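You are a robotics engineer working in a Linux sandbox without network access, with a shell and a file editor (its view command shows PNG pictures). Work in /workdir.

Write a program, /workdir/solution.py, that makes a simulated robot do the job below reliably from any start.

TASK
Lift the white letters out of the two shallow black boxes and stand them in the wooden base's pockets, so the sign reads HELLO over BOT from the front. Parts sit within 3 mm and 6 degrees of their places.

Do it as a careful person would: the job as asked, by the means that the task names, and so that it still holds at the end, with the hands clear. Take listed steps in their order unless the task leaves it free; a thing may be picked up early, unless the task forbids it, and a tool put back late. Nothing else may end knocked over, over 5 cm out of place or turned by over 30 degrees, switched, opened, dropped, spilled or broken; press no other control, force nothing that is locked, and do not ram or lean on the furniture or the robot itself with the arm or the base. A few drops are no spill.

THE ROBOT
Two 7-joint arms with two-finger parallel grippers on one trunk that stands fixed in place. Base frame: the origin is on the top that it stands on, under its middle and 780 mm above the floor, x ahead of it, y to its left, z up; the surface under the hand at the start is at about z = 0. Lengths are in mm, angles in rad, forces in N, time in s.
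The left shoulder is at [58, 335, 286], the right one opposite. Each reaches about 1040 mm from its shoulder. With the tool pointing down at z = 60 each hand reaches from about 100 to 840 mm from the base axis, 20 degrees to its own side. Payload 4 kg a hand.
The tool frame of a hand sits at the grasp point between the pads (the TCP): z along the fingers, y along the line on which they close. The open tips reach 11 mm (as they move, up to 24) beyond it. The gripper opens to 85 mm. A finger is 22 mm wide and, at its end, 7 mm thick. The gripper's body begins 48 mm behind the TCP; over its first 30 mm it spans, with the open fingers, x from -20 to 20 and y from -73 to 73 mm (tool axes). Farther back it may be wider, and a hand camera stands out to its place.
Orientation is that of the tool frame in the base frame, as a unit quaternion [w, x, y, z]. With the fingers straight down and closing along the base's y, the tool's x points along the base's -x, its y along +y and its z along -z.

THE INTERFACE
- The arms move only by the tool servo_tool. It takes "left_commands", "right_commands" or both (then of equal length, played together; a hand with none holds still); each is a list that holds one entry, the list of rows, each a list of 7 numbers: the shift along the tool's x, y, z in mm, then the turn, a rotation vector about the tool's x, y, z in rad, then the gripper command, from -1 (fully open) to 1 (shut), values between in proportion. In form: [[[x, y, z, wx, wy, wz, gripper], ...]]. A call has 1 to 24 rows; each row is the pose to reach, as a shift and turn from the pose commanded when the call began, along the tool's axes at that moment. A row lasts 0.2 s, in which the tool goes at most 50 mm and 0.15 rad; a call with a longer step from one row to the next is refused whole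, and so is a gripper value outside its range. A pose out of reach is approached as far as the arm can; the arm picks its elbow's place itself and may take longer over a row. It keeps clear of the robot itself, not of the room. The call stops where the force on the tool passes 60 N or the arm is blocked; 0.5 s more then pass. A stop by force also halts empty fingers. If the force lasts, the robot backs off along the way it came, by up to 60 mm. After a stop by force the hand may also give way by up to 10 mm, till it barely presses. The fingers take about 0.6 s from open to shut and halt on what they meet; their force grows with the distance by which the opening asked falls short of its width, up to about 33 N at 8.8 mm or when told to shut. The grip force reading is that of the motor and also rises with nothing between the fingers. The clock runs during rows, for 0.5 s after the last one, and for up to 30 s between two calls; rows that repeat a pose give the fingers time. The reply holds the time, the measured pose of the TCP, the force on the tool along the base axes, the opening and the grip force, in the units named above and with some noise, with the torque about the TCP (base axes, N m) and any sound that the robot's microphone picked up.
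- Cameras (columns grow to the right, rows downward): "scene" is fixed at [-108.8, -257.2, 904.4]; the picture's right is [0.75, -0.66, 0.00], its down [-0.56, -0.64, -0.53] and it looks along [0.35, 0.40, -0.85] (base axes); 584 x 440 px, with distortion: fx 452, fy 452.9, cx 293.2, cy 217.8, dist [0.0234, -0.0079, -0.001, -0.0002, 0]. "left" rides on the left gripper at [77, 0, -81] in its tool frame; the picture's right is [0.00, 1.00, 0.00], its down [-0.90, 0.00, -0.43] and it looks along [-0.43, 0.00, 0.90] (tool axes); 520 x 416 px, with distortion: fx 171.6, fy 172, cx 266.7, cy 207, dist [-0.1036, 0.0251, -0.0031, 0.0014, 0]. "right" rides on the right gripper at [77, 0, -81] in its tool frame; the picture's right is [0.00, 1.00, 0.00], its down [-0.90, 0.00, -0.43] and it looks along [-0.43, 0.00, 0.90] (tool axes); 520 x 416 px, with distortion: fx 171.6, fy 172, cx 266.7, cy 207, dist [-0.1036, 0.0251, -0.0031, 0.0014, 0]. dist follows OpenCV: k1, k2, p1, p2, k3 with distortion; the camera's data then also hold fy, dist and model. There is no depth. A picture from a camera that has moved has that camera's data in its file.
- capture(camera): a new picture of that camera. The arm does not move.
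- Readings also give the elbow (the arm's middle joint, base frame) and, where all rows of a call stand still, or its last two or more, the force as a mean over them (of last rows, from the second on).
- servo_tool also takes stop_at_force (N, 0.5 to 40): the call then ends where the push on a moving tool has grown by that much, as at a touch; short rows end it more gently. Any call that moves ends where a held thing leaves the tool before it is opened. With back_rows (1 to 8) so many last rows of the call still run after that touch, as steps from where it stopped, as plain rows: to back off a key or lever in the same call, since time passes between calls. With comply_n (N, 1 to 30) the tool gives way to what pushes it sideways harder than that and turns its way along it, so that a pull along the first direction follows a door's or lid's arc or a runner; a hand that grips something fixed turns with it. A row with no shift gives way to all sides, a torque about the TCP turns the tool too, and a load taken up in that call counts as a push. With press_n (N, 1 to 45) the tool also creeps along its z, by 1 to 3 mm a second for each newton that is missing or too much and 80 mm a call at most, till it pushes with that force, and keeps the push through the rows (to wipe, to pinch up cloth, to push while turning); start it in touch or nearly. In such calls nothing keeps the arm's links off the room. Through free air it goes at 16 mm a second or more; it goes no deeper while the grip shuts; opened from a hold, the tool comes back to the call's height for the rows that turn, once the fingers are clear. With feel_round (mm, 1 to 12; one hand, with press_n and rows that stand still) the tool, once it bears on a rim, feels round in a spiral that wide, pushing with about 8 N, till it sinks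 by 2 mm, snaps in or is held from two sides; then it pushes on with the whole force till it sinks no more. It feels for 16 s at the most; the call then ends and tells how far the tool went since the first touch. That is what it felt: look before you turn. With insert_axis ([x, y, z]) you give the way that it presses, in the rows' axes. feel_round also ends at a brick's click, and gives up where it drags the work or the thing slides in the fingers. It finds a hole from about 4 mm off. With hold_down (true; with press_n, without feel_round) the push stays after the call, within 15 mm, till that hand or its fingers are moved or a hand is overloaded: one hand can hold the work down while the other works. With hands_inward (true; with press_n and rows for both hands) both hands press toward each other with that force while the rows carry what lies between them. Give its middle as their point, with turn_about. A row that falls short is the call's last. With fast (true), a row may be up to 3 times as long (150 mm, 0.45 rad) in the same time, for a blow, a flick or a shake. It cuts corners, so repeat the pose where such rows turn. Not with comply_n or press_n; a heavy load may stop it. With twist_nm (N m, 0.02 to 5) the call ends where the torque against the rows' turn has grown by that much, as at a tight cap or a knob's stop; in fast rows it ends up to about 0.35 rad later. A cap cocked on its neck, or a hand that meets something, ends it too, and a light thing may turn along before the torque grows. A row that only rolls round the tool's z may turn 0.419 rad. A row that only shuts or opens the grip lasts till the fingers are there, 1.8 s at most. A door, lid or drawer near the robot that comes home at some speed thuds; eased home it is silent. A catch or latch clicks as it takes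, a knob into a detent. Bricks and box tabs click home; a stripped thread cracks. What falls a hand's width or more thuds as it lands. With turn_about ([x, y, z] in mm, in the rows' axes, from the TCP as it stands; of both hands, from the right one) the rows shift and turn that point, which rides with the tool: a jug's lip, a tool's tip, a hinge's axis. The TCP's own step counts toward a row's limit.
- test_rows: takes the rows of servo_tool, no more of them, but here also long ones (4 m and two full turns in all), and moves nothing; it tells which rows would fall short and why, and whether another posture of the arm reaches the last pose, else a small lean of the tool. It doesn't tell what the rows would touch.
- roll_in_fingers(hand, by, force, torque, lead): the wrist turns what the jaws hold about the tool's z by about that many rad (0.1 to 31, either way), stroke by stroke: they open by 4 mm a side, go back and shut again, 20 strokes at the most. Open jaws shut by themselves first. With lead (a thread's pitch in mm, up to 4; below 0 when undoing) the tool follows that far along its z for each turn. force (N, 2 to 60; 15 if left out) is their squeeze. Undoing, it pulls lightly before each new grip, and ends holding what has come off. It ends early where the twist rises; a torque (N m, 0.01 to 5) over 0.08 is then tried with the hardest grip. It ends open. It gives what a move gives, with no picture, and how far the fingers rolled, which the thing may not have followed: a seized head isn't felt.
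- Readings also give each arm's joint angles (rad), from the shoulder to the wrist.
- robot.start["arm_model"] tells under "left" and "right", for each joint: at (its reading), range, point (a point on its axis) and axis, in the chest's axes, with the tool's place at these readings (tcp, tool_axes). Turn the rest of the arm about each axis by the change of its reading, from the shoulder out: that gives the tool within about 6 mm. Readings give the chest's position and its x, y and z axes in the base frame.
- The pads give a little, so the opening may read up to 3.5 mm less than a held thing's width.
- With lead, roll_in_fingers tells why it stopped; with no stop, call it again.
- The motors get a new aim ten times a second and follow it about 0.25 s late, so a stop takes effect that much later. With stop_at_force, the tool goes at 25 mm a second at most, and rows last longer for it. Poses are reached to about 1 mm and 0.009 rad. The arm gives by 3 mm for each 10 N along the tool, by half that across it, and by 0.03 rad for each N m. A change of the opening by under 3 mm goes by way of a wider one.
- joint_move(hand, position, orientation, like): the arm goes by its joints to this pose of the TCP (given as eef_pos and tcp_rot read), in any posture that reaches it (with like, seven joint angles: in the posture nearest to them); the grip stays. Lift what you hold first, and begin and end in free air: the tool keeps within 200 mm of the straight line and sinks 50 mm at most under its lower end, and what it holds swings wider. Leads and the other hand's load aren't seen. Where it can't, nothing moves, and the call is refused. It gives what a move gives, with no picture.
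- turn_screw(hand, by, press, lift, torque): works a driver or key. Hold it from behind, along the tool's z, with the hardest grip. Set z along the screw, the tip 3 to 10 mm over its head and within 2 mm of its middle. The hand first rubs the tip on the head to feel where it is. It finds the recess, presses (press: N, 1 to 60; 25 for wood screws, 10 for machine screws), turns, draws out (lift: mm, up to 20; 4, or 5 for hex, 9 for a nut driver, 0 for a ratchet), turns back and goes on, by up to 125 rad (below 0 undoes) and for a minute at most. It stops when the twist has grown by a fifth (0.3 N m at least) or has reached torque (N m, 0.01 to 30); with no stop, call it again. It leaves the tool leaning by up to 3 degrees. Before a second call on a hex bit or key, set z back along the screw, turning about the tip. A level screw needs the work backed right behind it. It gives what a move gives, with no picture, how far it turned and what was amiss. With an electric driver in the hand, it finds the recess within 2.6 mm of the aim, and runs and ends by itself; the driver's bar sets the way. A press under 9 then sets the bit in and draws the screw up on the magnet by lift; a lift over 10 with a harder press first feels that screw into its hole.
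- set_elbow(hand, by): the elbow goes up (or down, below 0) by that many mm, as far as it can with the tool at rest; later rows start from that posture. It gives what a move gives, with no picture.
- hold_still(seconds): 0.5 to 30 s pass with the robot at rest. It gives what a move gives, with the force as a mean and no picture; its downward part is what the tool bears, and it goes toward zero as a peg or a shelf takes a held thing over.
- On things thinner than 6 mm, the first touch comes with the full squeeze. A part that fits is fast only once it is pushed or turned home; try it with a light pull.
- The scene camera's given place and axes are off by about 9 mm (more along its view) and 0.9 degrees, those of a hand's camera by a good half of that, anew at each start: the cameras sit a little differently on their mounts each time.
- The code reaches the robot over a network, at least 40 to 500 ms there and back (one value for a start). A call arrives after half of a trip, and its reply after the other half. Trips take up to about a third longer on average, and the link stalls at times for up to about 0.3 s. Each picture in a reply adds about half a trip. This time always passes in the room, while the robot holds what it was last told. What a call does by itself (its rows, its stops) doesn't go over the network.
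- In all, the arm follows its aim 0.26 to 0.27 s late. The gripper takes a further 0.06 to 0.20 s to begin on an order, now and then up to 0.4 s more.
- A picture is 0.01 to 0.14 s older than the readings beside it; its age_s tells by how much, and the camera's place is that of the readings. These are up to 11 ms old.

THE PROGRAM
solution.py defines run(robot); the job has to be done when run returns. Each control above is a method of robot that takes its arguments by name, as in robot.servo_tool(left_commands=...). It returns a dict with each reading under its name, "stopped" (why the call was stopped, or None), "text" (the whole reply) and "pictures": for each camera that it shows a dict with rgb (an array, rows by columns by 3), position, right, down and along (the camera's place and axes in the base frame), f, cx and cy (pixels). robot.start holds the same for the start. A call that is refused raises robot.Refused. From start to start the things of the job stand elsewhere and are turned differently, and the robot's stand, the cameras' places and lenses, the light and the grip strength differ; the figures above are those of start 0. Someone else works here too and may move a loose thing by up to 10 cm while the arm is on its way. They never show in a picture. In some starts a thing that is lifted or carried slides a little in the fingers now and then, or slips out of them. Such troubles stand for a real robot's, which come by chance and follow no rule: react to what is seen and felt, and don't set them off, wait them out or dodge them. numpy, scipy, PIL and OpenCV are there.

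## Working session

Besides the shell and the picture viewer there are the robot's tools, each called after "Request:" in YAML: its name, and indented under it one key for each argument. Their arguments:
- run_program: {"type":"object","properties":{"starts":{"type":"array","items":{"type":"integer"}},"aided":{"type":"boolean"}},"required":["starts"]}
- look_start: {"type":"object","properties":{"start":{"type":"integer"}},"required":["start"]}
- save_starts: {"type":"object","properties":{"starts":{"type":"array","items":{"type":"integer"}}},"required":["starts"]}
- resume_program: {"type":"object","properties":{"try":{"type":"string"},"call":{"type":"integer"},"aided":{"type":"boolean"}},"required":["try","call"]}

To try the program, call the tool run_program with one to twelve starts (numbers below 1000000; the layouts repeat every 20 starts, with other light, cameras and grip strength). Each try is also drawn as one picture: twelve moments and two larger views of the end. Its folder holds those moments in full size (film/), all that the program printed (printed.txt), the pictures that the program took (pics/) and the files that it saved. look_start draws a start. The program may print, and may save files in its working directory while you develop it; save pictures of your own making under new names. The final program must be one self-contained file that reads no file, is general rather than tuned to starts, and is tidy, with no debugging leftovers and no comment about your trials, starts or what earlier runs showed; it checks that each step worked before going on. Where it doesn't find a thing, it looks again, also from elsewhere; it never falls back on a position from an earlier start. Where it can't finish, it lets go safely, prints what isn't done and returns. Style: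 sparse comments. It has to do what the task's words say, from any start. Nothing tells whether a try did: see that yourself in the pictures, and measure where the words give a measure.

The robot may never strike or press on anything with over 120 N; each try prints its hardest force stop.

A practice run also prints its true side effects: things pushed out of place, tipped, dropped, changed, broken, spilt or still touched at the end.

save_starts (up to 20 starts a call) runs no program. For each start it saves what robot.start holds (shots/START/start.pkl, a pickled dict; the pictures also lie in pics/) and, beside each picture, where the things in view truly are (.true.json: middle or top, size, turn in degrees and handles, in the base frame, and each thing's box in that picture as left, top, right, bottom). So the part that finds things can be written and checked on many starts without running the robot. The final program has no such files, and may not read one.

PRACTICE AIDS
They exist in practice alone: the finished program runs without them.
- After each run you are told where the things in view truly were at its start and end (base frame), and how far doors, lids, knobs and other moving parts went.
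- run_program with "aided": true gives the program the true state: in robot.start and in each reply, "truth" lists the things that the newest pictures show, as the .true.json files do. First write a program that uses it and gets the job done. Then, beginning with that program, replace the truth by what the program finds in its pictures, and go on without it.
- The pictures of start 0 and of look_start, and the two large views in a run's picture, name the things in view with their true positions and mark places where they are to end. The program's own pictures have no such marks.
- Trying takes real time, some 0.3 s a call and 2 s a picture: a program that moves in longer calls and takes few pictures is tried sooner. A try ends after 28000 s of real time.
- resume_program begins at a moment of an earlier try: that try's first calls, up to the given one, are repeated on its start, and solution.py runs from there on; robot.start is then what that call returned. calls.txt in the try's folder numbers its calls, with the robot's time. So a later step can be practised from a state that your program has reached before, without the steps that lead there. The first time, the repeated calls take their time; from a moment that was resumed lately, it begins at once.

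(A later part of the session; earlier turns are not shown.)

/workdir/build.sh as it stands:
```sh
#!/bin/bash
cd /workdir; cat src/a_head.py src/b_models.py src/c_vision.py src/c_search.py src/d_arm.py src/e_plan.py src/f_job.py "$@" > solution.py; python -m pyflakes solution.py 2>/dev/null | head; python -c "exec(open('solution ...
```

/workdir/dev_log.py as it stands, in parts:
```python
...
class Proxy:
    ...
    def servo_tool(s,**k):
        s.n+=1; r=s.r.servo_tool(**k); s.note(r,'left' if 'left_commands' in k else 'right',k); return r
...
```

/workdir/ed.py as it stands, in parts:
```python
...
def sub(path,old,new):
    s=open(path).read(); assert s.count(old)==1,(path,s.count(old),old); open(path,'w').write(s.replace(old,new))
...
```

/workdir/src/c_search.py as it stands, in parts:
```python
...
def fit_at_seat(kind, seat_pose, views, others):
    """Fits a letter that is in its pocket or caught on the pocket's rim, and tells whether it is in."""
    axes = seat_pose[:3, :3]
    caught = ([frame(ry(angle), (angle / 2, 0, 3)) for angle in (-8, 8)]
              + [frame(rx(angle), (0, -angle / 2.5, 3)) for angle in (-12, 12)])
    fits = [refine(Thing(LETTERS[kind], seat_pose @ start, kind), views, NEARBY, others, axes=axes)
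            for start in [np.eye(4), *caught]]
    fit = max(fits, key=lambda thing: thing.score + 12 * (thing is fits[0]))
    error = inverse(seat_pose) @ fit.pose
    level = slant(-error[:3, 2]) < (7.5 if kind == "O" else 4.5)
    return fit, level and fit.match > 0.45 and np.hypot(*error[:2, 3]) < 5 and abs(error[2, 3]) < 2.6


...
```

```bash
cd /workdir && cat src/c_vision.py; cat dev_log.py dev_drop.py; cat lib.py p2.py ed.py
```

```text
# ---------------------------------------------------------------- pictures

FOCAL, CENTRE, SIZE = 215.0, np.array([325.0, 265.0]), (650, 400)
DIRECTIONS = 8
CAMERA_IN_TOOL = np.array([77.0, 0.0, -81.0])

# How far a fit may shift (mm) and turn (degrees) a thing, along and about x, y and z.
FIXED_HEIGHT = (15, 15, 0.01, 0.01, 0.01, 10)
RESTING = (10, 10, 1.0, 0.6, 0.6, 10)
FREE = (10, 10, 10, 10, 10, 10)
NEARBY = (3, 3, 2, 3, 3, 3)
IN_FINGERS = (8, 0.7, 12, 1.0, 8, 1.0)


def sample(image, spots):
    flat = np.float32(spots).reshape(-1, spots.shape[-2], 2)
    return cv2.remap(image, flat, None, cv2.INTER_LINEAR).reshape(spots.shape[:-1] + image.shape[2:])


class View:
    """A hand camera's picture, undistorted, with its gradients of brightness and of wood colour."""

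    def __init__(self, arm, picture):
        self.arm, self.tool, self.opening = arm, arm.pose, arm.width
        u, _, v = np.linalg.svd(np.array([picture["right"], picture["down"], picture["along"]], float).T)
        self.nominal = frame(u @ v, picture["position"])
        lens = np.array([[picture["f"], 0, picture["cx"]], [0, picture["fy"], picture["cy"]], [0, 0, 1]])
        pinhole = np.array([[FOCAL, 0, CENTRE[0]], [0, FOCAL, CENTRE[1]], [0, 0, 1]])
        maps = cv2.initUndistortRectifyMap(lens, np.array(picture["dist"]), None, pinhole, SIZE, cv2.CV_32FC1)
        rgb = cv2.remap(np.float32(picture["rgb"]), *maps, cv2.INTER_CUBIC, borderMode=cv2.BORDER_REPLICATE)
        rgb = cv2.GaussianBlur(rgb, (0, 0), 0.8).clip(0)
        self.grey = rgb.mean(axis=2)
        cast = np.median((rgb[:260, :, 0] + 5) / (rgb[:260, :, 2] + 5)).clip(0.8, 1.25)
        self.wood = rgb[..., 0] - cast * rgb[..., 2]
        self.white = rgb.min(axis=2) / np.percentile(rgb.min(axis=2), 99.7)
        self.gradient = np.dstack([cv2.Scharr(channel, cv2.CV_32F, dx, 1 - dx) / 32
                                   for channel in (self.grey, np.float32(0.7) * self.wood) for dx in (1, 0)])
        self._gaps = None

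    @property
    def pose(self):
        return self.nominal @ frame(rot(self.arm.mount[3:]), self.arm.mount[:3])

    def project(self, points):
        local = apply(inverse(self.pose), points)
        return FOCAL * local[..., :2] / np.maximum(local[..., 2:], 1) + CENTRE

    def slopes(self, points):
        """Derivative of the pixel by the point, [n, 2, 3]."""
        pose = self.pose
        local = apply(inverse(pose), points)
        depth = np.maximum(local[:, 2], 1)[:, None, None]
        return FOCAL / depth * (pose[:3, :2].T - local[:, :2, None] / depth * pose[:3, 2])

    def shows(self, points):
        """Which points lie in the picture and not behind the hand."""
        pixels = self.project(points)
        shown = np.all((pixels > 8) & (pixels < np.subtract(SIZE, 8)), axis=-1)
        shown &= (points - self.pose[:3, 3]) @ self.pose[:3, 2] > 20
        eye = apply(inverse(self.tool), self.pose[:3, 3])
        rays = apply(inverse(self.tool), points) - eye
        for plane in (12, -12):
            passing = eye + rays * np.minimum((eye[0] - plane) / np.maximum(-rays[..., :1], 1e-3), 1)
            beside = np.abs(passing[..., 1]) > self.opening / 2 + 1.5
            shown &= ~((passing[..., 0] < 13) & (passing[..., 2] < 27) & (beside | (passing[..., 2] < -38)))
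        return shown

    @property
    def gaps(self):
        """For each direction, every pixel's distance to the nearest edge of that direction."""
        if self._gaps is None:
            g = self.gradient
            g = np.where((np.hypot(g[..., 0], g[..., 1]) > np.hypot(g[..., 2], g[..., 3]))[..., None],
                         g[..., :2], g[..., 2:])
            scaled = np.int16(g * (4000 / (self.grey + 40))[..., None])
            edges = cv2.Canny(scaled[..., 0].copy(), scaled[..., 1].copy(), 70, 130, L2gradient=True) > 0
            angle = np.arctan2(g[..., 1], g[..., 0])
            self._gaps = np.array([
                cv2.distanceTransform(np.uint8(~edges | (np.abs(np.sin(angle - k * np.pi / DIRECTIONS)) > 0.37)),
                                      cv2.DIST_L2, 5) for k in range(DIRECTIONS)]).clip(0, 50)
        return self._gaps


def expected_edges(shape, pose, view, others=()):
    """The shape's edge samples in this view: points, pixels, unit normals, pixel slopes and lengths in pixels."""
    eye = view.pose[:3, 3]
    index = shape.facing(apply(inverse(pose), eye))
    points = apply(pose, shape.points[index])
    shown = view.shows(points)
    for other in others:
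        near = np.flatnonzero(shown & (np.linalg.norm(points - other.place, axis=1) < other.shape.radius + 90))
        if len(near):
            into = inverse(other.pose)
            shown[near] = ~other.shape.hides(apply(into, points[near]), apply(into, eye))
            if shape is BASE:
                shown[near] &= other.distance(points[near]) > 4
    index, points = index[shown], points[shown]
    slopes = view.slopes(points)
    spans = np.einsum("nij,nj->ni", slopes, shape.spans[index] @ pose[:3, :3].T)
    normals = unit(spans[:, ::-1] * [1, -1])
    outward = np.einsum("nij,nj->ni", slopes, shape.second[index] @ pose[:3, :3].T)
    normals *= np.where((normals * outward).sum(axis=1) < 0, -1, 1)[:, None]
    return points, view.project(points), normals, slopes, np.linalg.norm(spans, axis=1)


def matched_edges(thing, view, reach, others):
    """Per edge sample: point, pixel shift per mm, offset of the edge found, its clarity (0 to 1) and length."""
    points, pixels, normals, slopes, lengths = expected_edges(thing.shape, thing.pose, view, others)
    if not len(points):
        return points, points, lengths, lengths, lengths
    steps = np.arange(-reach - 1, reach + 1.01, 0.5)
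    spots = pixels[:, None] + normals[:, None] * steps[:, None]
    gradient = sample(view.gradient, spots).reshape(*spots.shape[:2], 2, 2)
    across = np.einsum("nsci,ni->nsc", gradient, normals)
    along = np.einsum("nsci,ni->nsc", gradient, normals[:, ::-1] * [1, -1])
    if thing.shape.tone is None:
        across, along = np.linalg.norm(across, axis=2), np.linalg.norm(along, axis=2)
    else:
        across, along = -across @ thing.shape.tone, np.abs(along @ thing.shape.tone)
    strength = np.maximum(across - 1.2 * along, 0) / (sample(view.grey, spots) + 40)
    before, middle, after = across[:, :-2], across[:, 1:-1], across[:, 2:]
    clarity = ((middle >= before) & (middle > after)) * (strength ** 2 / (strength ** 2 + 0.02 ** 2))[:, 1:-1]
    offsets = steps[1:-1] + 0.25 * (before - after) / np.minimum(before - 2 * middle + after, -1e-6)
    best = np.arange(len(points)), np.argmax(clarity * (1 + np.sqrt(strength[:, 1:-1]))
                                             / (1 + (steps[1:-1] / reach) ** 2), axis=1)
    return points, np.einsum("ni,nij->nj", normals, slopes), offsets[best].clip(-99, 99), clarity[best], lengths


def robust_solve(rows, offsets, weights, tolerance, spread, so_far):
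    step = np.zeros(len(spread))
    for _ in range(4):
        trust = weights / (1 + ((offsets - rows @ step) / tolerance) ** 2)
        step = np.linalg.solve(rows.T @ (rows * trust[:, None]) + np.diag(spread ** -2.0),
                               rows.T @ (trust * offsets) - so_far / spread ** 2)
    return step


def in_radians(spread):
    return np.r_[spread[:3], np.radians(spread[3:])]


def nudged(pose, twist, axes=np.eye(3)):
    return frame(rot(axes @ twist[3:]) @ pose[:3, :3], pose[:3, 3] + axes @ twist[:3])


def rate(thing, views, others=()):
    """Sets the thing's match (the share of its edges that show) and score (edge length found less missing)."""
    found = total = 0.0
    for view in views:
        _, _, offsets, clarity, lengths = matched_edges(thing, view, 2, others)
        found += (lengths * clarity / (1 + (offsets / 1.2) ** 4)).sum()
        total += lengths.sum()
    thing.seen, thing.match, thing.score = total, found / (total + 1), found - 0.45 * total
    return thing


def refine(thing, views, spread, others=(), reaches=(4, 3, 2, 2), axes=np.eye(3)):
    """A copy of the thing, moved so that its edges lie on those in the views."""
    thing, so_far = Thing(thing.shape, thing.pose, thing.kind), np.zeros(6)
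    for reach in reaches:
        points, shifts, offsets, clarity, lengths = map(
            np.concatenate, zip(*[matched_edges(thing, view, reach, others) for view in views]))
        rows = np.c_[shifts @ axes, np.cross(points - thing.place, shifts) @ axes]
        step = robust_solve(rows, offsets, clarity * lengths / 4, reach / 3, in_radians(spread), so_far)
        thing.pose, so_far = nudged(thing.pose, step, axes), so_far + step
    return rate(thing, views, others)


def calibrate(base, views):
    """Fits the base's pose together with how each hand camera sits on its mount."""
    arms = list(dict.fromkeys(view.arm for view in views))
    spread = np.concatenate([in_radians(FIXED_HEIGHT)] + [in_radians((5, 5, 10, 0.6, 0.6, 0.6))] * len(arms))
    for reach in (14, 12, 9, 6, 4, 3, 2, 2):
        parts = []
        for view in views:
            points, shifts, offsets, clarity, lengths = matched_edges(base, view, reach, ())
            axes, eye, first = view.pose[:3, :3], view.pose[:3, 3], 6 + 6 * arms.index(view.arm)
            rows = np.zeros((len(points), len(spread)))
            rows[:, :6] = np.c_[shifts, np.cross(points - base.place, shifts)]
            rows[:, first:first + 6] = -np.c_[shifts @ axes, np.cross(points - eye, shifts) @ axes]
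            parts.append((rows, offsets, clarity * lengths / 4))
        step = robust_solve(*map(np.concatenate, zip(*parts)), reach / 3, spread,
                            np.concatenate([np.zeros(6)] + [arm.mount for arm in arms]))
        base.pose = nudged(base.pose, step[:6])
        for arm, change in zip(arms, step[6:].reshape(-1, 6)):
            arm.mount = arm.mount + change
    return rate(base, views)


def grid(radius, step, height=0.0):
    across = np.arange(-(radius // step), radius // step + 1) * step
    up = np.arange(-(height // step), height // step + 1) * step
    shifts = np.array(list(itertools.product(across, across, up)), float)
    return shifts[np.hypot(shifts[:, 0], shifts[:, 1]) <= radius]


def sweep(shape, poses, shifts, views, blur, keep, differ=(8, 17)):
    """Tries every pose at every shift; gives the best few that differ from each other."""
    scores = np.zeros((len(poses), len(shifts)))
    for view in views:
        nearness = (1 / (1 + (view.gaps / np.float32(blur)) ** 2) - np.float32(0.45)).ravel()
        for row, pose in zip(scores, poses):
            _, pixels, normals, slopes, lengths = (part[::2] for part in expected_edges(shape, pose, view))
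            spots = np.int32(np.float32(slopes) @ np.float32(shifts.T) + np.float32(pixels[..., None] + 0.5))
            direction = np.int32(np.round(np.arctan2(normals[:, 1], normals[:, 0]) * DIRECTIONS / np.pi)) % DIRECTIONS
            row += np.float32(lengths) @ nearness[(direction[:, None] * SIZE[1] + spots[:, 1].clip(0, SIZE[1] - 1))
                                                  * SIZE[0] + spots[:, 0].clip(0, SIZE[0] - 1)]
    best = []
    for i in np.argsort(-scores.max(axis=1))[:12 * keep]:
        pose = shifted(poses[i], shifts[scores[i].argmax()])
        if len(best) < keep and all(np.any(np.greater(apart(pose, other), differ)) for other in best):
            best.append(pose)
    return best


# ---- dev only
import pickle,inspect,traceback,time
np.set_printoptions(precision=1,suppress=True,linewidth=200)
_run=run; LOG=[]; JOB=[]; DEV={}
_init=Job.__init__
def init(s,robot): _init(s,robot); JOB.append(s)
Job.__init__=init
def tag(): return '<'.join(f.function for f in inspect.stack(0)[2:9] if f.function not in ('<listcomp>','<module>','work','run','view','_follow','_send','carry_out','wrapped','_run'))
def snapshot():
    j=JOB[0]; sc=j.scene
    if sc is None: return {}
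    return dict(base=sc.base.pose,boxes=[b.pose for b in sc.boxes],letters=[(l.kind,l.pose,l.seat) for l in sc.letters],held=j.held and j.held.kind,hold=j.hold,missing=list(j.missing),mounts={a.name:a.mount for a in j.arms})
class Proxy:
    def __init__(s,r): s.r=r; s.Refused=r.Refused; s.n=0; s.truth=None
    def __getattr__(s,n): return getattr(s.r,n)
    def capture(s,camera):
        r=s.r.capture(camera=camera); s.n+=1; a=[a for a in JOB[0].arms if a.name==camera][0]; s.truth=r.get('truth')
        LOG.append(dict(n=s.n,tag=tag(),hand=camera,pic=r['pictures'][camera],truth=r.get('truth'),pose=a.pose,width=a.width,keys=list(r),now=r.get(camera+'_eef_pos'),**snapshot())); return r
    def joint_move(s,**k):
        s.n+=1; r=s.r.joint_move(**k); s.note(r,k['hand'],{}); return r
    def servo_tool(s,**k):
        s.n+=1; r=s.r.servo_tool(**k); s.note(r,'left' if 'left_commands' in k else 'right',k); return r
    def note(s,r,h,k):
        extra=[l for l in r['text'].split('\n') if not l.startswith(('left_','right_','chest','time','truth','left joints allow','right joints allow'))]
        CALLS.append('%d t%.0f %s %s %s w%.0f F%s J%s %s'%(s.n,r['time_s'],h[0],tag(),np.array(r[h+'_eef_pos']),r[h+'_gripper_width'],np.array(r[h+'_contact_force']),np.array(r[h+'_joint angles']),[e[:200] for e in extra] or ''))
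CALLS=[]
def wrap(cls,name,after=None,before=None):
    f=getattr(cls,name)
    def wrapped(*a,**k):
        if before: before(*a,**k)
        r=f(*a,**k)
        if after: after(r,*a,**k)
        return r
    setattr(cls,name,wrapped)
def say(*a): CALLS.append('   '+' '.join(map(str,a)))
wrap(Job,'carry_out',before=lambda s,m:say('==',m.arm.name,m.letter.kind,m.letter.place,'->',m.goal.seat,m.goal.pose[:3,3],'grasp',m.grasp[:3,3],m.width,'lean',slant((m.letter.pose@m.grasp)[:3,2]).round()))
wrap(Job,'recheck',after=lambda r,s,l,v:say('recheck',l.kind,l.place,l.seat,l in s.scene.letters))
wrap(Job,'find_letters',after=lambda r,s,*a,**k:say('found',[(l.kind,l.place.round().tolist(),round(float(l.match),2),round(slant(-l.pose[:3,2]))) for l in s.scene.letters if l.seat is None],'missing',s.missing))
wrap(Job,'track',after=lambda r,s,a,*x:say('hold',s.hold[:3,3],slant(-s.held.pose[:3,2]).round(1)))
wrap(Job,'note_base',after=lambda r,s,a:say('base',s.scene.base.place,round(heading(s.scene.base.pose[:3,0]),2)),before=lambda s,a:say('base was',s.scene.base.place,round(heading(s.scene.base.pose[:3,0]),2)))
wrap(Job,'review',before=lambda s,p:say('review',p))
def run(robot):
    t=time.process_time(); DEV['robot']=Proxy(robot)
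    try: _run(DEV['robot'])
    except Exception: traceback.print_exc(); print(traceback.format_exc())
    finally:
        pickle.dump(LOG,open('log.pkl','wb')); open('trace.txt','w').write('\n'.join(CALLS)+'\n')
        print('calls',DEV['robot'].n,'pics',len(LOG),'cpu',round(time.process_time()-t),'feels',sum('first touch' in c for c in CALLS),'presses',sum('press_down' in c for c in CALLS))

# ---- dev only: deliberate drops
_put=Job.put
def put(s,arm,goal):
    if 'rng' not in DEV: DEV['rng']=np.random.default_rng(int(abs(s.scene.base.place.sum())*1000)%99991); DEV['drops']=sorted(DEV['rng'].choice(8,2,replace=False)); DEV['n']=-1
    DEV['n']+=1; rng=DEV['rng']
    if DEV['n'] in DEV['drops']:
        end=s.aloft(arm,s.holding_at(goal.pose,38)); path=arm.path(s.scene.route(arm,s.aloft(arm,arm.pose),end,s.bulk(arm)),30)
        t=rng.choice([0,rng.random(),rng.random(),rng.random(),rng.random(),1]); k=int(t*(len(path)-1)); arm.move(path[k],step=30)
        arm.grip(s.width+6); arm.grip(SHUT); say('DROP',s.held.kind,round(t,2),arm.pose[:3,3]); print('DROP',s.held.kind,round(t,2),arm.pose[:3,3])
        raise Trouble('dropped on purpose')
    return _put(s,arm,goal)
Job.put=put
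import pickle,time,glob
import numpy as np
exec(''.join(open('/workdir/src/'+f).read() for f in ('a_head.py','b_models.py','c_vision.py','c_search.py','d_arm.py','e_plan.py','f_job.py')))
from mont import mont
np.set_printoptions(precision=2,suppress=True,linewidth=200)
RUNS=['005_start7']+['007_start%d'%s for s in (101,113,114,119,110,117)]
class FA:
    def __init__(s,n): s.name=n; s.mount=np.zeros(6)
def load(run): 
    L=pickle.load(open('/workdir/runs/%s/log.pkl'%run,'rb')); arms={h:FA(h) for h in('left','right')}
    return L,arms
def mkview(l,arms):
    a=arms[l['hand']]; a.pose=l['pose']; a.width=l['width']; return View(a,l['pic'])
def tletters(l): return [Thing(LETTERS[t['name'][-1].upper()],frame(rz(t['yaw']),t['centre']),t['name'][-1].upper()) for t in l['truth'] if t['size'][1]==34 and t['name'][-1] in 'helobt']
def tbase(L):
    b=[t for l in L[:8] for t in l['truth'] if t['name']=='stepped sign base'][0]
    return Thing(BASE,frame(rz(b['yaw']),[*b['centre'][:2],0]))
def draw(view,things,others=(),z=2,crop=None):
    im=cv2.resize(np.uint8((view.grey/255)**.7*255),None,fx=z,fy=z,interpolation=cv2.INTER_CUBIC); im=np.dstack([im]*3)
    for t in things:
        o=[x for x in others if x is not t and np.linalg.norm(x.place-t.place)>12]
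        _,px,n,_,_=expected_edges(t.shape,t.pose,view,o); _,_,off,cl,_=matched_edges(t,view,2,o)
        for p,e,c in zip(px,off,cl):
            cv2.circle(im,tuple(np.int32(((p+.5)*z-.5)*8)),6,(0,255,0) if c>.5 and abs(e)<1 else (255,0,0),-1,cv2.LINE_AA,3)
    if crop is not None:
        c=np.int32(view.project(crop[0])*z); r=crop[1]*z; im=cv2.copyMakeBorder(im,r,r,r,r,cv2.BORDER_CONSTANT); c=c.clip(0,[650*z,400*z]); im=im[c[1]:c[1]+2*r,c[0]:c[0]+2*r]
    return im
import json
def layout(n):
    s=pickle.load(open('/workdir/shots/%d/start.pkl'%n,'rb'))
    class R: start=s
    arms=[Arm(R,'left'),Arm(R,'right')]; T={}
    for f in glob.glob('/workdir/shots/%d/pics/*.true.json'%n):
        for t in json.load(open(f))['things']: T[t['name'],tuple(t['centre'])]=t
    T=list(T.values()); b=([t for t in T if t['name']=='stepped sign base']+[dict(yaw=-90,centre=[t['centre'][0]-246,t['centre'][1]+68]) for t in T if t['name']=='letter m']+[dict(yaw=-90,centre=[t['centre'][0]-235,t['centre'][1]-205]) for t in T if t['name']=='sign leaflet'])[0]
    sc=Scene(Thing(BASE,frame(rz(b['yaw']),[*b['centre'][:2],0])),arms); sc.letters=tletters({'truth':T})
    sc.boxes=[Thing(BOX,frame(rz(t['yaw']),[*t['centre'][:2],0])) for t in T if t['name']=='shallow letter box']
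    for side in (1,-1):
        P=np.array([l.place for l in sc.letters if (l.place[1]-sc.base.place[1])*side>0]); c=P.mean(0)
        if not any(np.linalg.norm(b.place[:2]-c[:2])<90 for b in sc.boxes):
            d=P-c; yaw=np.degrees(np.angle(np.sum((d[:,0]+1j*d[:,1])**4)))/4-45; sc.boxes.append(Thing(BOX,frame(rz(yaw),[*c[:2],0])))
    return sc
def setarm(a,pose):
    a.pose=pose; j=a.posture(pose)
    if j is not None: a.joints=j
def simulate(sc,verbose=True):
    out=[]; sc.arms[1].parked=True
    for step in range(14):
        if not [l for l in sc.letters if l.seat is None]: break
        t=time.time(); m=sc.next_move(); t=time.time()-t
        if m is None: out.append('STUCK '+''.join(l.kind for l in sc.letters if l.seat is None)); break
        for a in sc.arms: a.parked=a is not m.arm
        L=m.letter; pick,put=L.pose@m.grasp,m.goal.pose@m.grasp
        s1=sc.strain(m.arm,pick,m.width,11,L,L.pose); s2=sc.strain(m.arm,put,m.width,7,L,m.goal.pose)
        sc.letters.remove(L); pts=np.r_[hand_points(m.width),apply(inverse(m.grasp),L.shape.corners)]
        a=m.arm; st,en=sc.raised(pick,pts,40),sc.raised(put,pts,40); setarm(a,st); r=sc.route(a,st,en,pts)
        bad=sum(a.posture(p) is None or sc.room(apply(p,pts)).min()<0 for p in a.path(r))
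        out.append('%s%s>%s(%d,%d l%d/%d s%d/%d%s%s%s)'%(a.name[0],L.kind,m.goal.seat,m.grasp[0,3],m.grasp[2,3],slant(pick[:3,2]),slant(put[:3,2]),s1,s2,' via' if len(r)>2 else '',' BAD%d'%bad if bad else '',' t%.0f'%t if t>2 else ''))
        L.pose=m.goal.pose; L.seat=m.goal.seat; sc.letters.append(L)
    return out
OFF=np.array([-.3,.55,0])
def views_of(run):
    """yield (log entry, view) with calibrated mounts"""
    L,arms=load(run)
    m=L[-1]['mounts'] if 'mounts' in L[-1] else pickle.load(open('/workdir/mounts.pkl','rb'))[run][0]
    for h in arms: arms[h].mount=m[h]
    return L,arms
def traw(l): return [t for t in l['truth'] if t['size'][1]==34 and t['name'][-1] in 'helobt']
from lib import *
for n in range(20):
    sc=layout(n); print(n,sc.base.place[:2],len(sc.letters),len(sc.boxes),' '.join(simulate(sc)),flush=True)
A='src/d_arm.py'; J='src/f_job.py'; V='src/c_vision.py'; S='src/c_search.py'; P='src/e_plan.py'; M='src/b_models.py'; D='dev_log.py'
def sub(path,old,new):
    s=open(path).read(); assert s.count(old)==1,(path,s.count(old),old); open(path,'w').write(s.replace(old,new))
def between(path,a,b,new):
    s=open(path).read(); i=s.index(a); j=s.index(b,i); open(path,'w').write(s[:i]+new+s[j:])
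```

```bash
cd /workdir && python - <<'E'
from ed import *
sub(S,'(7.5 if kind == "O" else 4.5)','(10 if kind == "O" else 4.5)')
sub(D,"    def servo_tool(s,**k):\n        s.n+=1;","    def servo_tool(s,**k):\n        if s.n>650: raise RuntimeError('dev call limit')\n        s.n+=1;")
E
./build.sh dev_log.py; nproc; free -g
```

```text
1460 solution.py
2
               total        used        free      shared  buff/cache   available
Mem:               3           0           3           0           0           3
Swap:              0           0           0
```

Request:
run_program:
  starts: [400,402,403,405,408,412,415,418]

```text
start 400: the program ran to its end; ended at 514 s after 229 calls; force stops 0; side effects: none; picture: runs/011_start400/film.png
truly, at the start (base frame, mm): letter h middle [282.0, -226.0, 66.0], turned 164.0 degrees; letter e middle [193.0, 532.0, 66.0], turned -80.0 degrees; letter l middle [208.0, -139.0, 66.0], turned -106.0 degrees; letter l middle [295.0, 436.0, 66.0], turned 6.0 degrees; letter o middle [214.0, 428.0, 66.0], turned -82.0 degrees; letter b middle [187.0, -222.0, 66.0], turned -103.0 degrees; letter o middle [287.0, -159.0, 66.0], turned -16.0 degrees; letter t middle [288.0, 521.0, 66.0], turned -88.0 degrees; letter a middle [590.0, -214.0, 72.0], turned -11.0 degrees; letter r middle [591.0, -154.0, 72.0], turned -101.0 degrees; letter w middle [609.0, -284.0, 72.0], turned -101.0 degrees; capital letter s middle [642.0, -168.0, 72.0], turned -105.0 degrees; small letter s middle [653.0, -230.0, 64.0], turned -14.0 degrees; letter box middle [616.0, -233.0, 47.0], turned -102.0 degrees; sign leaflet middle [500.0, 335.0, 133.0], turned -90.0 degrees; stepped sign base middle [265.0, 130.0,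 39.0], turned -90.0 degrees
truly, at the end (base frame, mm): letter h middle [307.0, 267.0, 100.0], turned -90.0 degrees; letter e middle [307.0, 199.0, 100.0], turned -90.0 degrees; letter l middle [307.0, 60.0, 100.0], turned -90.0 degrees; letter l middle [307.0, 130.0, 100.0], turned -90.0 degrees; letter o middle [222.0, 128.0, 46.0], turned 90.0 degrees; letter b middle [223.0, 198.0, 46.0], turned -90.0 degrees; letter o middle [306.0, -9.0, 100.0], turned 90.0 degrees; letter t middle [223.0, 60.0, 46.0], turned 90.0 degrees; shallow letter box middle [251.0, 475.0, 33.0], turned -85.0 degrees
The sign reads HELLO over BOT.
calls 229 pics 70 cpu 80 feels 0 presses 1

start 402: the program ran to its end; ended at 570 s after 224 calls; force stops 0; side effects: none; picture: runs/011_start402/film.png
truly, at the start (base frame, mm): letter h middle [336.0, -222.0, 66.0], turned -78.0 degrees; letter e middle [283.0, 485.0, 66.0], turned 87.0 degrees; letter l middle [249.0, -156.0, 66.0], turned -62.0 degrees; letter l middle [360.0, 395.0, 66.0], turned -2.0 degrees; letter o middle [278.0, 399.0, 66.0], turned -90.0 degrees; letter b middle [255.0, -237.0, 66.0], turned -79.0 degrees; letter o middle [321.0, -138.0, 66.0], turned 8.0 degrees; letter t middle [379.0, 457.0, 66.0], turned 25.0 degrees; letter a middle [640.0, -214.0, 72.0], turned -11.0 degrees; letter r middle [641.0, -154.0, 72.0], turned -101.0 degrees; letter w middle [659.0, -284.0, 72.0], turned -101.0 degrees; capital letter s middle [692.0, -168.0, 72.0], turned -105.0 degrees; small letter s middle [703.0, -230.0, 64.0], turned -14.0 degrees; letter box middle [666.0, -233.0, 47.0], turned -102.0 degrees; stepped sign base middle [315.0, 130.0, 39.0], turned -90.0 degrees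; sign leaflet middle [550.0, 335.0, 133.0], turned -90.0 degrees
truly, at the end (base frame, mm): letter h middle [355.0, 269.0, 100.0], turned -90.0 degrees; letter e middle [357.0, 199.0, 100.0], turned -90.0 degrees; letter l middle [355.0, 60.0, 100.0], turned -90.0 degrees; letter l middle [357.0, 130.0, 100.0], turned -90.0 degrees; letter o middle [273.0, 131.0, 46.0], turned 90.0 degrees; letter b middle [273.0, 199.0, 46.0], turned -90.0 degrees; letter o middle [355.0, -8.0, 100.0], turned 90.0 degrees; letter t middle [273.0, 62.0, 46.0], turned -90.0 degrees; shallow letter box middle [321.0, 440.0, 33.0], turned -93.0 degrees
The sign reads HELLO over BOT.
calls 224 pics 68 cpu 83 feels 0 presses 0

start 403: the program ran to its end; ended at 495 s after 225 calls; force stops 0; side effects: none; picture: runs/011_start403/film.png
truly, at the start (base frame, mm): letter h middle [306.0, -326.0, 66.0], turned -157.0 degrees; letter e middle [243.0, 437.0, 66.0], turned 119.0 degrees; letter l middle [257.0, -214.0, 66.0], turned -116.0 degrees; letter l middle [356.0, 401.0, 66.0], turned 30.0 degrees; letter o middle [284.0, 361.0, 66.0], turned -58.0 degrees; letter b middle [222.0, -293.0, 66.0], turned -113.0 degrees; letter o middle [332.0, -248.0, 66.0], turned -26.0 degrees; letter t middle [323.0, 480.0, 66.0], turned 175.0 degrees; letter m middle [561.0, 12.0, 30.0], turned -98.0 degrees; shallow letter box middle [276.0, -270.0, 33.0], turned -114.0 degrees; letter a middle [640.0, -264.0, 72.0], turned -11.0 degrees; letter w middle [659.0, -334.0, 72.0], turned -101.0 degrees; sign leaflet middle [550.0, 285.0, 133.0], turned -90.0 degrees; letter r middle [641.0, -204.0, 72.0], turned -101.0 degrees; stepped sign base middle [315.0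, 80.0, 39.0], turned -90.0 degrees; letter box middle [666.0, -283.0, 47.0], turned -102.0 degrees
truly, at the end (base frame, mm): letter h middle [355.0, 218.0, 100.0], turned -90.0 degrees; letter e middle [355.0, 150.0, 100.0], turned -90.0 degrees; letter l middle [355.0, 10.0, 100.0], turned -90.0 degrees; letter l middle [356.0, 80.0, 100.0], turned -90.0 degrees; letter o middle [272.0, 80.0, 46.0], turned -90.0 degrees; letter b middle [273.0, 150.0, 46.0], turned -90.0 degrees; letter o middle [355.0, -57.0, 100.0], turned 90.0 degrees; letter t middle [273.0, 11.0, 46.0], turned 90.0 degrees; shallow letter box middle [299.0, 419.0, 33.0], turned -61.0 degrees
The sign reads HELLO over BOT.
calls 225 pics 70 cpu 78 feels 0 presses 2

start 405: the program ran to its end; ended at 471 s after 221 calls; force stops 0; side effects: none; picture: runs/011_start405/film.png
truly, at the start (base frame, mm): letter h middle [346.0, -403.0, 66.0], turned -81.0 degrees; letter e middle [265.0, 362.0, 66.0], turned 68.0 degrees; letter l middle [308.0, -300.0, 66.0], turned -112.0 degrees; letter l middle [308.0, 251.0, 66.0], turned -21.0 degrees; letter o middle [222.0, 273.0, 66.0], turned -43.0 degrees; letter b middle [279.0, -381.0, 66.0], turned -109.0 degrees; letter o middle [376.0, -310.0, 66.0], turned -155.0 degrees; letter t middle [341.0, 331.0, 66.0], turned -115.0 degrees; shallow letter box middle [332.0, -354.0, 33.0], turned -110.0 degrees; sign leaflet middle [550.0, 185.0, 133.0], turned -90.0 degrees; letter w middle [659.0, -434.0, 72.0], turned -101.0 degrees; stepped sign base middle [315.0, -20.0, 39.0], turned -90.0 degrees; letter m middle [561.0, -88.0, 30.0], turned -98.0 degrees; letter a middle [640.0, -364.0, 72.0], turned -11.0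 degrees; letter r middle [641.0, -304.0, 72.0], turned -101.0 degrees; small letter s middle [703.0, -380.0, 64.0], turned -14.0 degrees
truly, at the end (base frame, mm): letter h middle [356.0, 119.0, 100.0], turned 90.0 degrees; letter e middle [357.0, 49.0, 100.0], turned -90.0 degrees; letter l middle [356.0, -89.0, 100.0], turned -90.0 degrees; letter l middle [355.0, -20.0, 100.0], turned -90.0 degrees; letter o middle [273.0, -21.0, 46.0], turned -90.0 degrees; letter b middle [273.0, 48.0, 46.0], turned -90.0 degrees; letter o middle [356.0, -157.0, 100.0], turned -90.0 degrees; letter t middle [272.0, -89.0, 46.0], turned 90.0 degrees
The sign reads HELLO over BOT.
calls 221 pics 68 cpu 77 feels 0 presses 2

start 408: the program ran to its end; ended at 550 s after 216 calls; force stops 0; side effects: none; picture: runs/011_start408/film.png
truly, at the start (base frame, mm): letter h middle [344.0, -386.0, 66.0], turned -155.0 degrees; letter e middle [275.0, 349.0, 66.0], turned -53.0 degrees; letter l middle [261.0, -294.0, 66.0], turned 82.0 degrees; letter l middle [374.0, 278.0, 66.0], turned 3.0 degrees; letter o middle [292.0, 275.0, 66.0], turned -85.0 degrees; letter b middle [275.0, -395.0, 66.0], turned -91.0 degrees; letter o middle [360.0, -312.0, 66.0], turned -4.0 degrees; letter t middle [371.0, 364.0, 66.0], turned -91.0 degrees; shallow letter box middle [317.0, -354.0, 33.0], turned -92.0 degrees; letter a middle [640.0, -364.0, 72.0], turned -11.0 degrees; letter w middle [659.0, -434.0, 72.0], turned -101.0 degrees; letter r middle [641.0, -304.0, 72.0], turned -101.0 degrees; capital letter s middle [692.0, -318.0, 72.0], turned -105.0 degrees; letter box middle [666.0, -383.0, 47.0], turned -102.0 degrees; small letter s middle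 [703.0, -380.0, 64.0], turned -14.0 degrees; letter m middle [561.0, -88.0, 30.0], turned -98.0 degrees
truly, at the end (base frame, mm): letter h middle [355.0, 118.0, 100.0], turned -90.0 degrees; letter e middle [355.0, 48.0, 100.0], turned -90.0 degrees; letter l middle [355.0, -20.0, 100.0], turned -90.0 degrees; letter l middle [355.0, -90.0, 100.0], turned -90.0 degrees; letter o middle [272.0, -20.0, 46.0], turned -90.0 degrees; letter b middle [272.0, 48.0, 46.0], turned -91.0 degrees; letter o middle [355.0, -157.0, 100.0], turned 90.0 degrees; letter t middle [272.0, -89.0, 46.0], turned 89.0 degrees
The sign reads HELLO over BOT.
calls 216 pics 68 cpu 80 feels 0 presses 1

start 412: the program ran to its end; ended at 591 s after 250 calls; force stops 0; side effects: none; picture: runs/011_start412/film.png
truly, at the start (base frame, mm): letter h middle [318.0, -318.0, 66.0], turned -87.0 degrees; letter e middle [208.0, 387.0, 66.0], turned 112.0 degrees; letter l middle [234.0, -235.0, 66.0], turned -91.0 degrees; letter l middle [326.0, 340.0, 66.0], turned -55.0 degrees; letter o middle [260.0, 311.0, 66.0], turned -112.0 degrees; letter b middle [240.0, -335.0, 66.0], turned -140.0 degrees; letter o middle [316.0, -233.0, 66.0], turned -1.0 degrees; letter t middle [284.0, 417.0, 66.0], turned -71.0 degrees; sign leaflet middle [500.0, 235.0, 133.0], turned -90.0 degrees; letter m middle [511.0, -38.0, 30.0], turned -98.0 degrees; shallow letter box middle [276.0, -277.0, 33.0], turned -89.0 degrees; letter r middle [591.0, -254.0, 72.0], turned -101.0 degrees; letter a middle [590.0, -314.0, 72.0], turned -11.0 degrees; stepped sign base middle [265.0, 30.0, 39.0], turned -90.0 degrees; letter w middle [609.0, -384.0, 72.0], turned -101.0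 degrees; capital letter s middle [642.0, -268.0, 72.0], turned -105.0 degrees
truly, at the end (base frame, mm): letter h middle [306.0, 168.0, 100.0], turned 90.0 degrees; letter e middle [305.0, 99.0, 100.0], turned -90.0 degrees; letter l middle [305.0, 31.0, 100.0], turned -90.0 degrees; letter l middle [306.0, -39.0, 100.0], turned -90.0 degrees; letter o middle [222.0, 29.0, 46.0], turned 90.0 degrees; letter b middle [223.0, 100.0, 46.0], turned -90.0 degrees; letter o middle [306.0, -107.0, 100.0], turned 90.0 degrees; letter t middle [222.0, -39.0, 46.0], turned -90.0 degrees; shallow letter box middle [262.0, 362.0, 33.0], turned -68.0 degrees
Retrying: the right arm did not arrive (stopped in row 8 (right hand): the held thing left the tool; the commanded pose is now the measured one)
The sign reads HELLO over BOT.
calls 250 pics 75 cpu 87 feels 0 presses 0

start 415: the program ran to its end; ended at 665 s after 271 calls; force stops 0; side effects: none; picture: runs/011_start415/film.png
truly, at the start (base frame, mm): letter h middle [349.0, -328.0, 66.0], turned -81.0 degrees; letter e middle [241.0, 415.0, 66.0], turned 86.0 degrees; letter l middle [257.0, -252.0, 66.0], turned -85.0 degrees; letter l middle [300.0, 298.0, 66.0], turned -19.0 degrees; letter o middle [223.0, 326.0, 66.0], turned -107.0 degrees; letter b middle [279.0, -329.0, 66.0], turned -154.0 degrees; letter o middle [326.0, -246.0, 66.0], turned 122.0 degrees; letter t middle [329.0, 409.0, 66.0], turned -95.0 degrees; sign leaflet middle [550.0, 235.0, 133.0], turned -90.0 degrees; shallow letter box middle [303.0, -290.0, 33.0], turned -83.0 degrees; stepped sign base middle [315.0, 30.0, 39.0], turned -90.0 degrees; letter m middle [561.0, -38.0, 30.0], turned -98.0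 degrees; letter a middle [640.0, -314.0, 72.0], turned -11.0 degrees; letter r middle [641.0, -254.0, 72.0], turned -101.0 degrees
truly, at the end (base frame, mm): letter h middle [356.0, 167.0, 100.0], turned -91.0 degrees; letter e middle [356.0, 98.0, 100.0], turned -90.0 degrees; letter l middle [357.0, -39.0, 100.0], turned -90.0 degrees; letter l middle [357.0, 31.0, 100.0], turned -90.0 degrees; letter o middle [355.0, -108.0, 100.0], turned -90.0 degrees; letter b middle [273.0, 96.0, 46.0], turned -90.0 degrees; letter o middle [273.0, 30.0, 46.0], turned -89.0 degrees; letter t middle [272.0, -40.0, 46.0], turned 90.0 degrees; shallow letter box middle [276.0, 353.0, 33.0], turned -110.0 degrees
Retrying: the O does not stand as it should
The sign reads HELLO over BOT.
calls 271 pics 86 cpu 92 feels 0 presses 2

start 418: the program ran to its end; ended at 470 s after 211 calls; force stops 0; side effects: none; picture: runs/011_start418/film.png
truly, at the start (base frame, mm): letter h middle [272.0, -347.0, 66.0], turned 164.0 degrees; letter e middle [272.0, 379.0, 66.0], turned 103.0 degrees; letter l middle [231.0, -246.0, 66.0], turned -144.0 degrees; letter l middle [365.0, 322.0, 66.0], turned -129.0 degrees; letter o middle [292.0, 295.0, 66.0], turned -74.0 degrees; letter b middle [207.0, -326.0, 66.0], turned -115.0 degrees; letter o middle [296.0, -274.0, 66.0], turned -80.0 degrees; letter t middle [352.0, 397.0, 66.0], turned -80.0 degrees; letter a middle [640.0, -314.0, 72.0], turned -11.0 degrees; letter w middle [659.0, -384.0, 72.0], turned -101.0 degrees; letter r middle [641.0, -254.0, 72.0], turned -101.0 degrees; small letter s middle [703.0, -330.0, 64.0], turned -14.0 degrees; capital letter s middle [692.0, -268.0, 72.0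], turned -105.0 degrees; letter box middle [666.0, -333.0, 47.0], turned -102.0 degrees; shallow letter box middle [262.0, -305.0, 33.0], turned -116.0 degrees; stepped sign base middle [315.0, 30.0, 39.0], turned -90.0 degrees
truly, at the end (base frame, mm): letter h middle [356.0, 169.0, 100.0], turned -90.0 degrees; letter e middle [356.0, 99.0, 100.0], turned -90.0 degrees; letter l middle [356.0, -38.0, 100.0], turned -90.0 degrees; letter l middle [355.0, 29.0, 100.0], turned -90.0 degrees; letter o middle [273.0, 30.0, 46.0], turned -90.0 degrees; letter b middle [273.0, 99.0, 46.0], turned -90.0 degrees; letter o middle [355.0, -108.0, 100.0], turned -90.0 degrees; letter t middle [271.0, -40.0, 46.0], turned -90.0 degrees
The sign reads HELLO over BOT.
calls 211 pics 68 cpu 76 feels 0 presses 2
```

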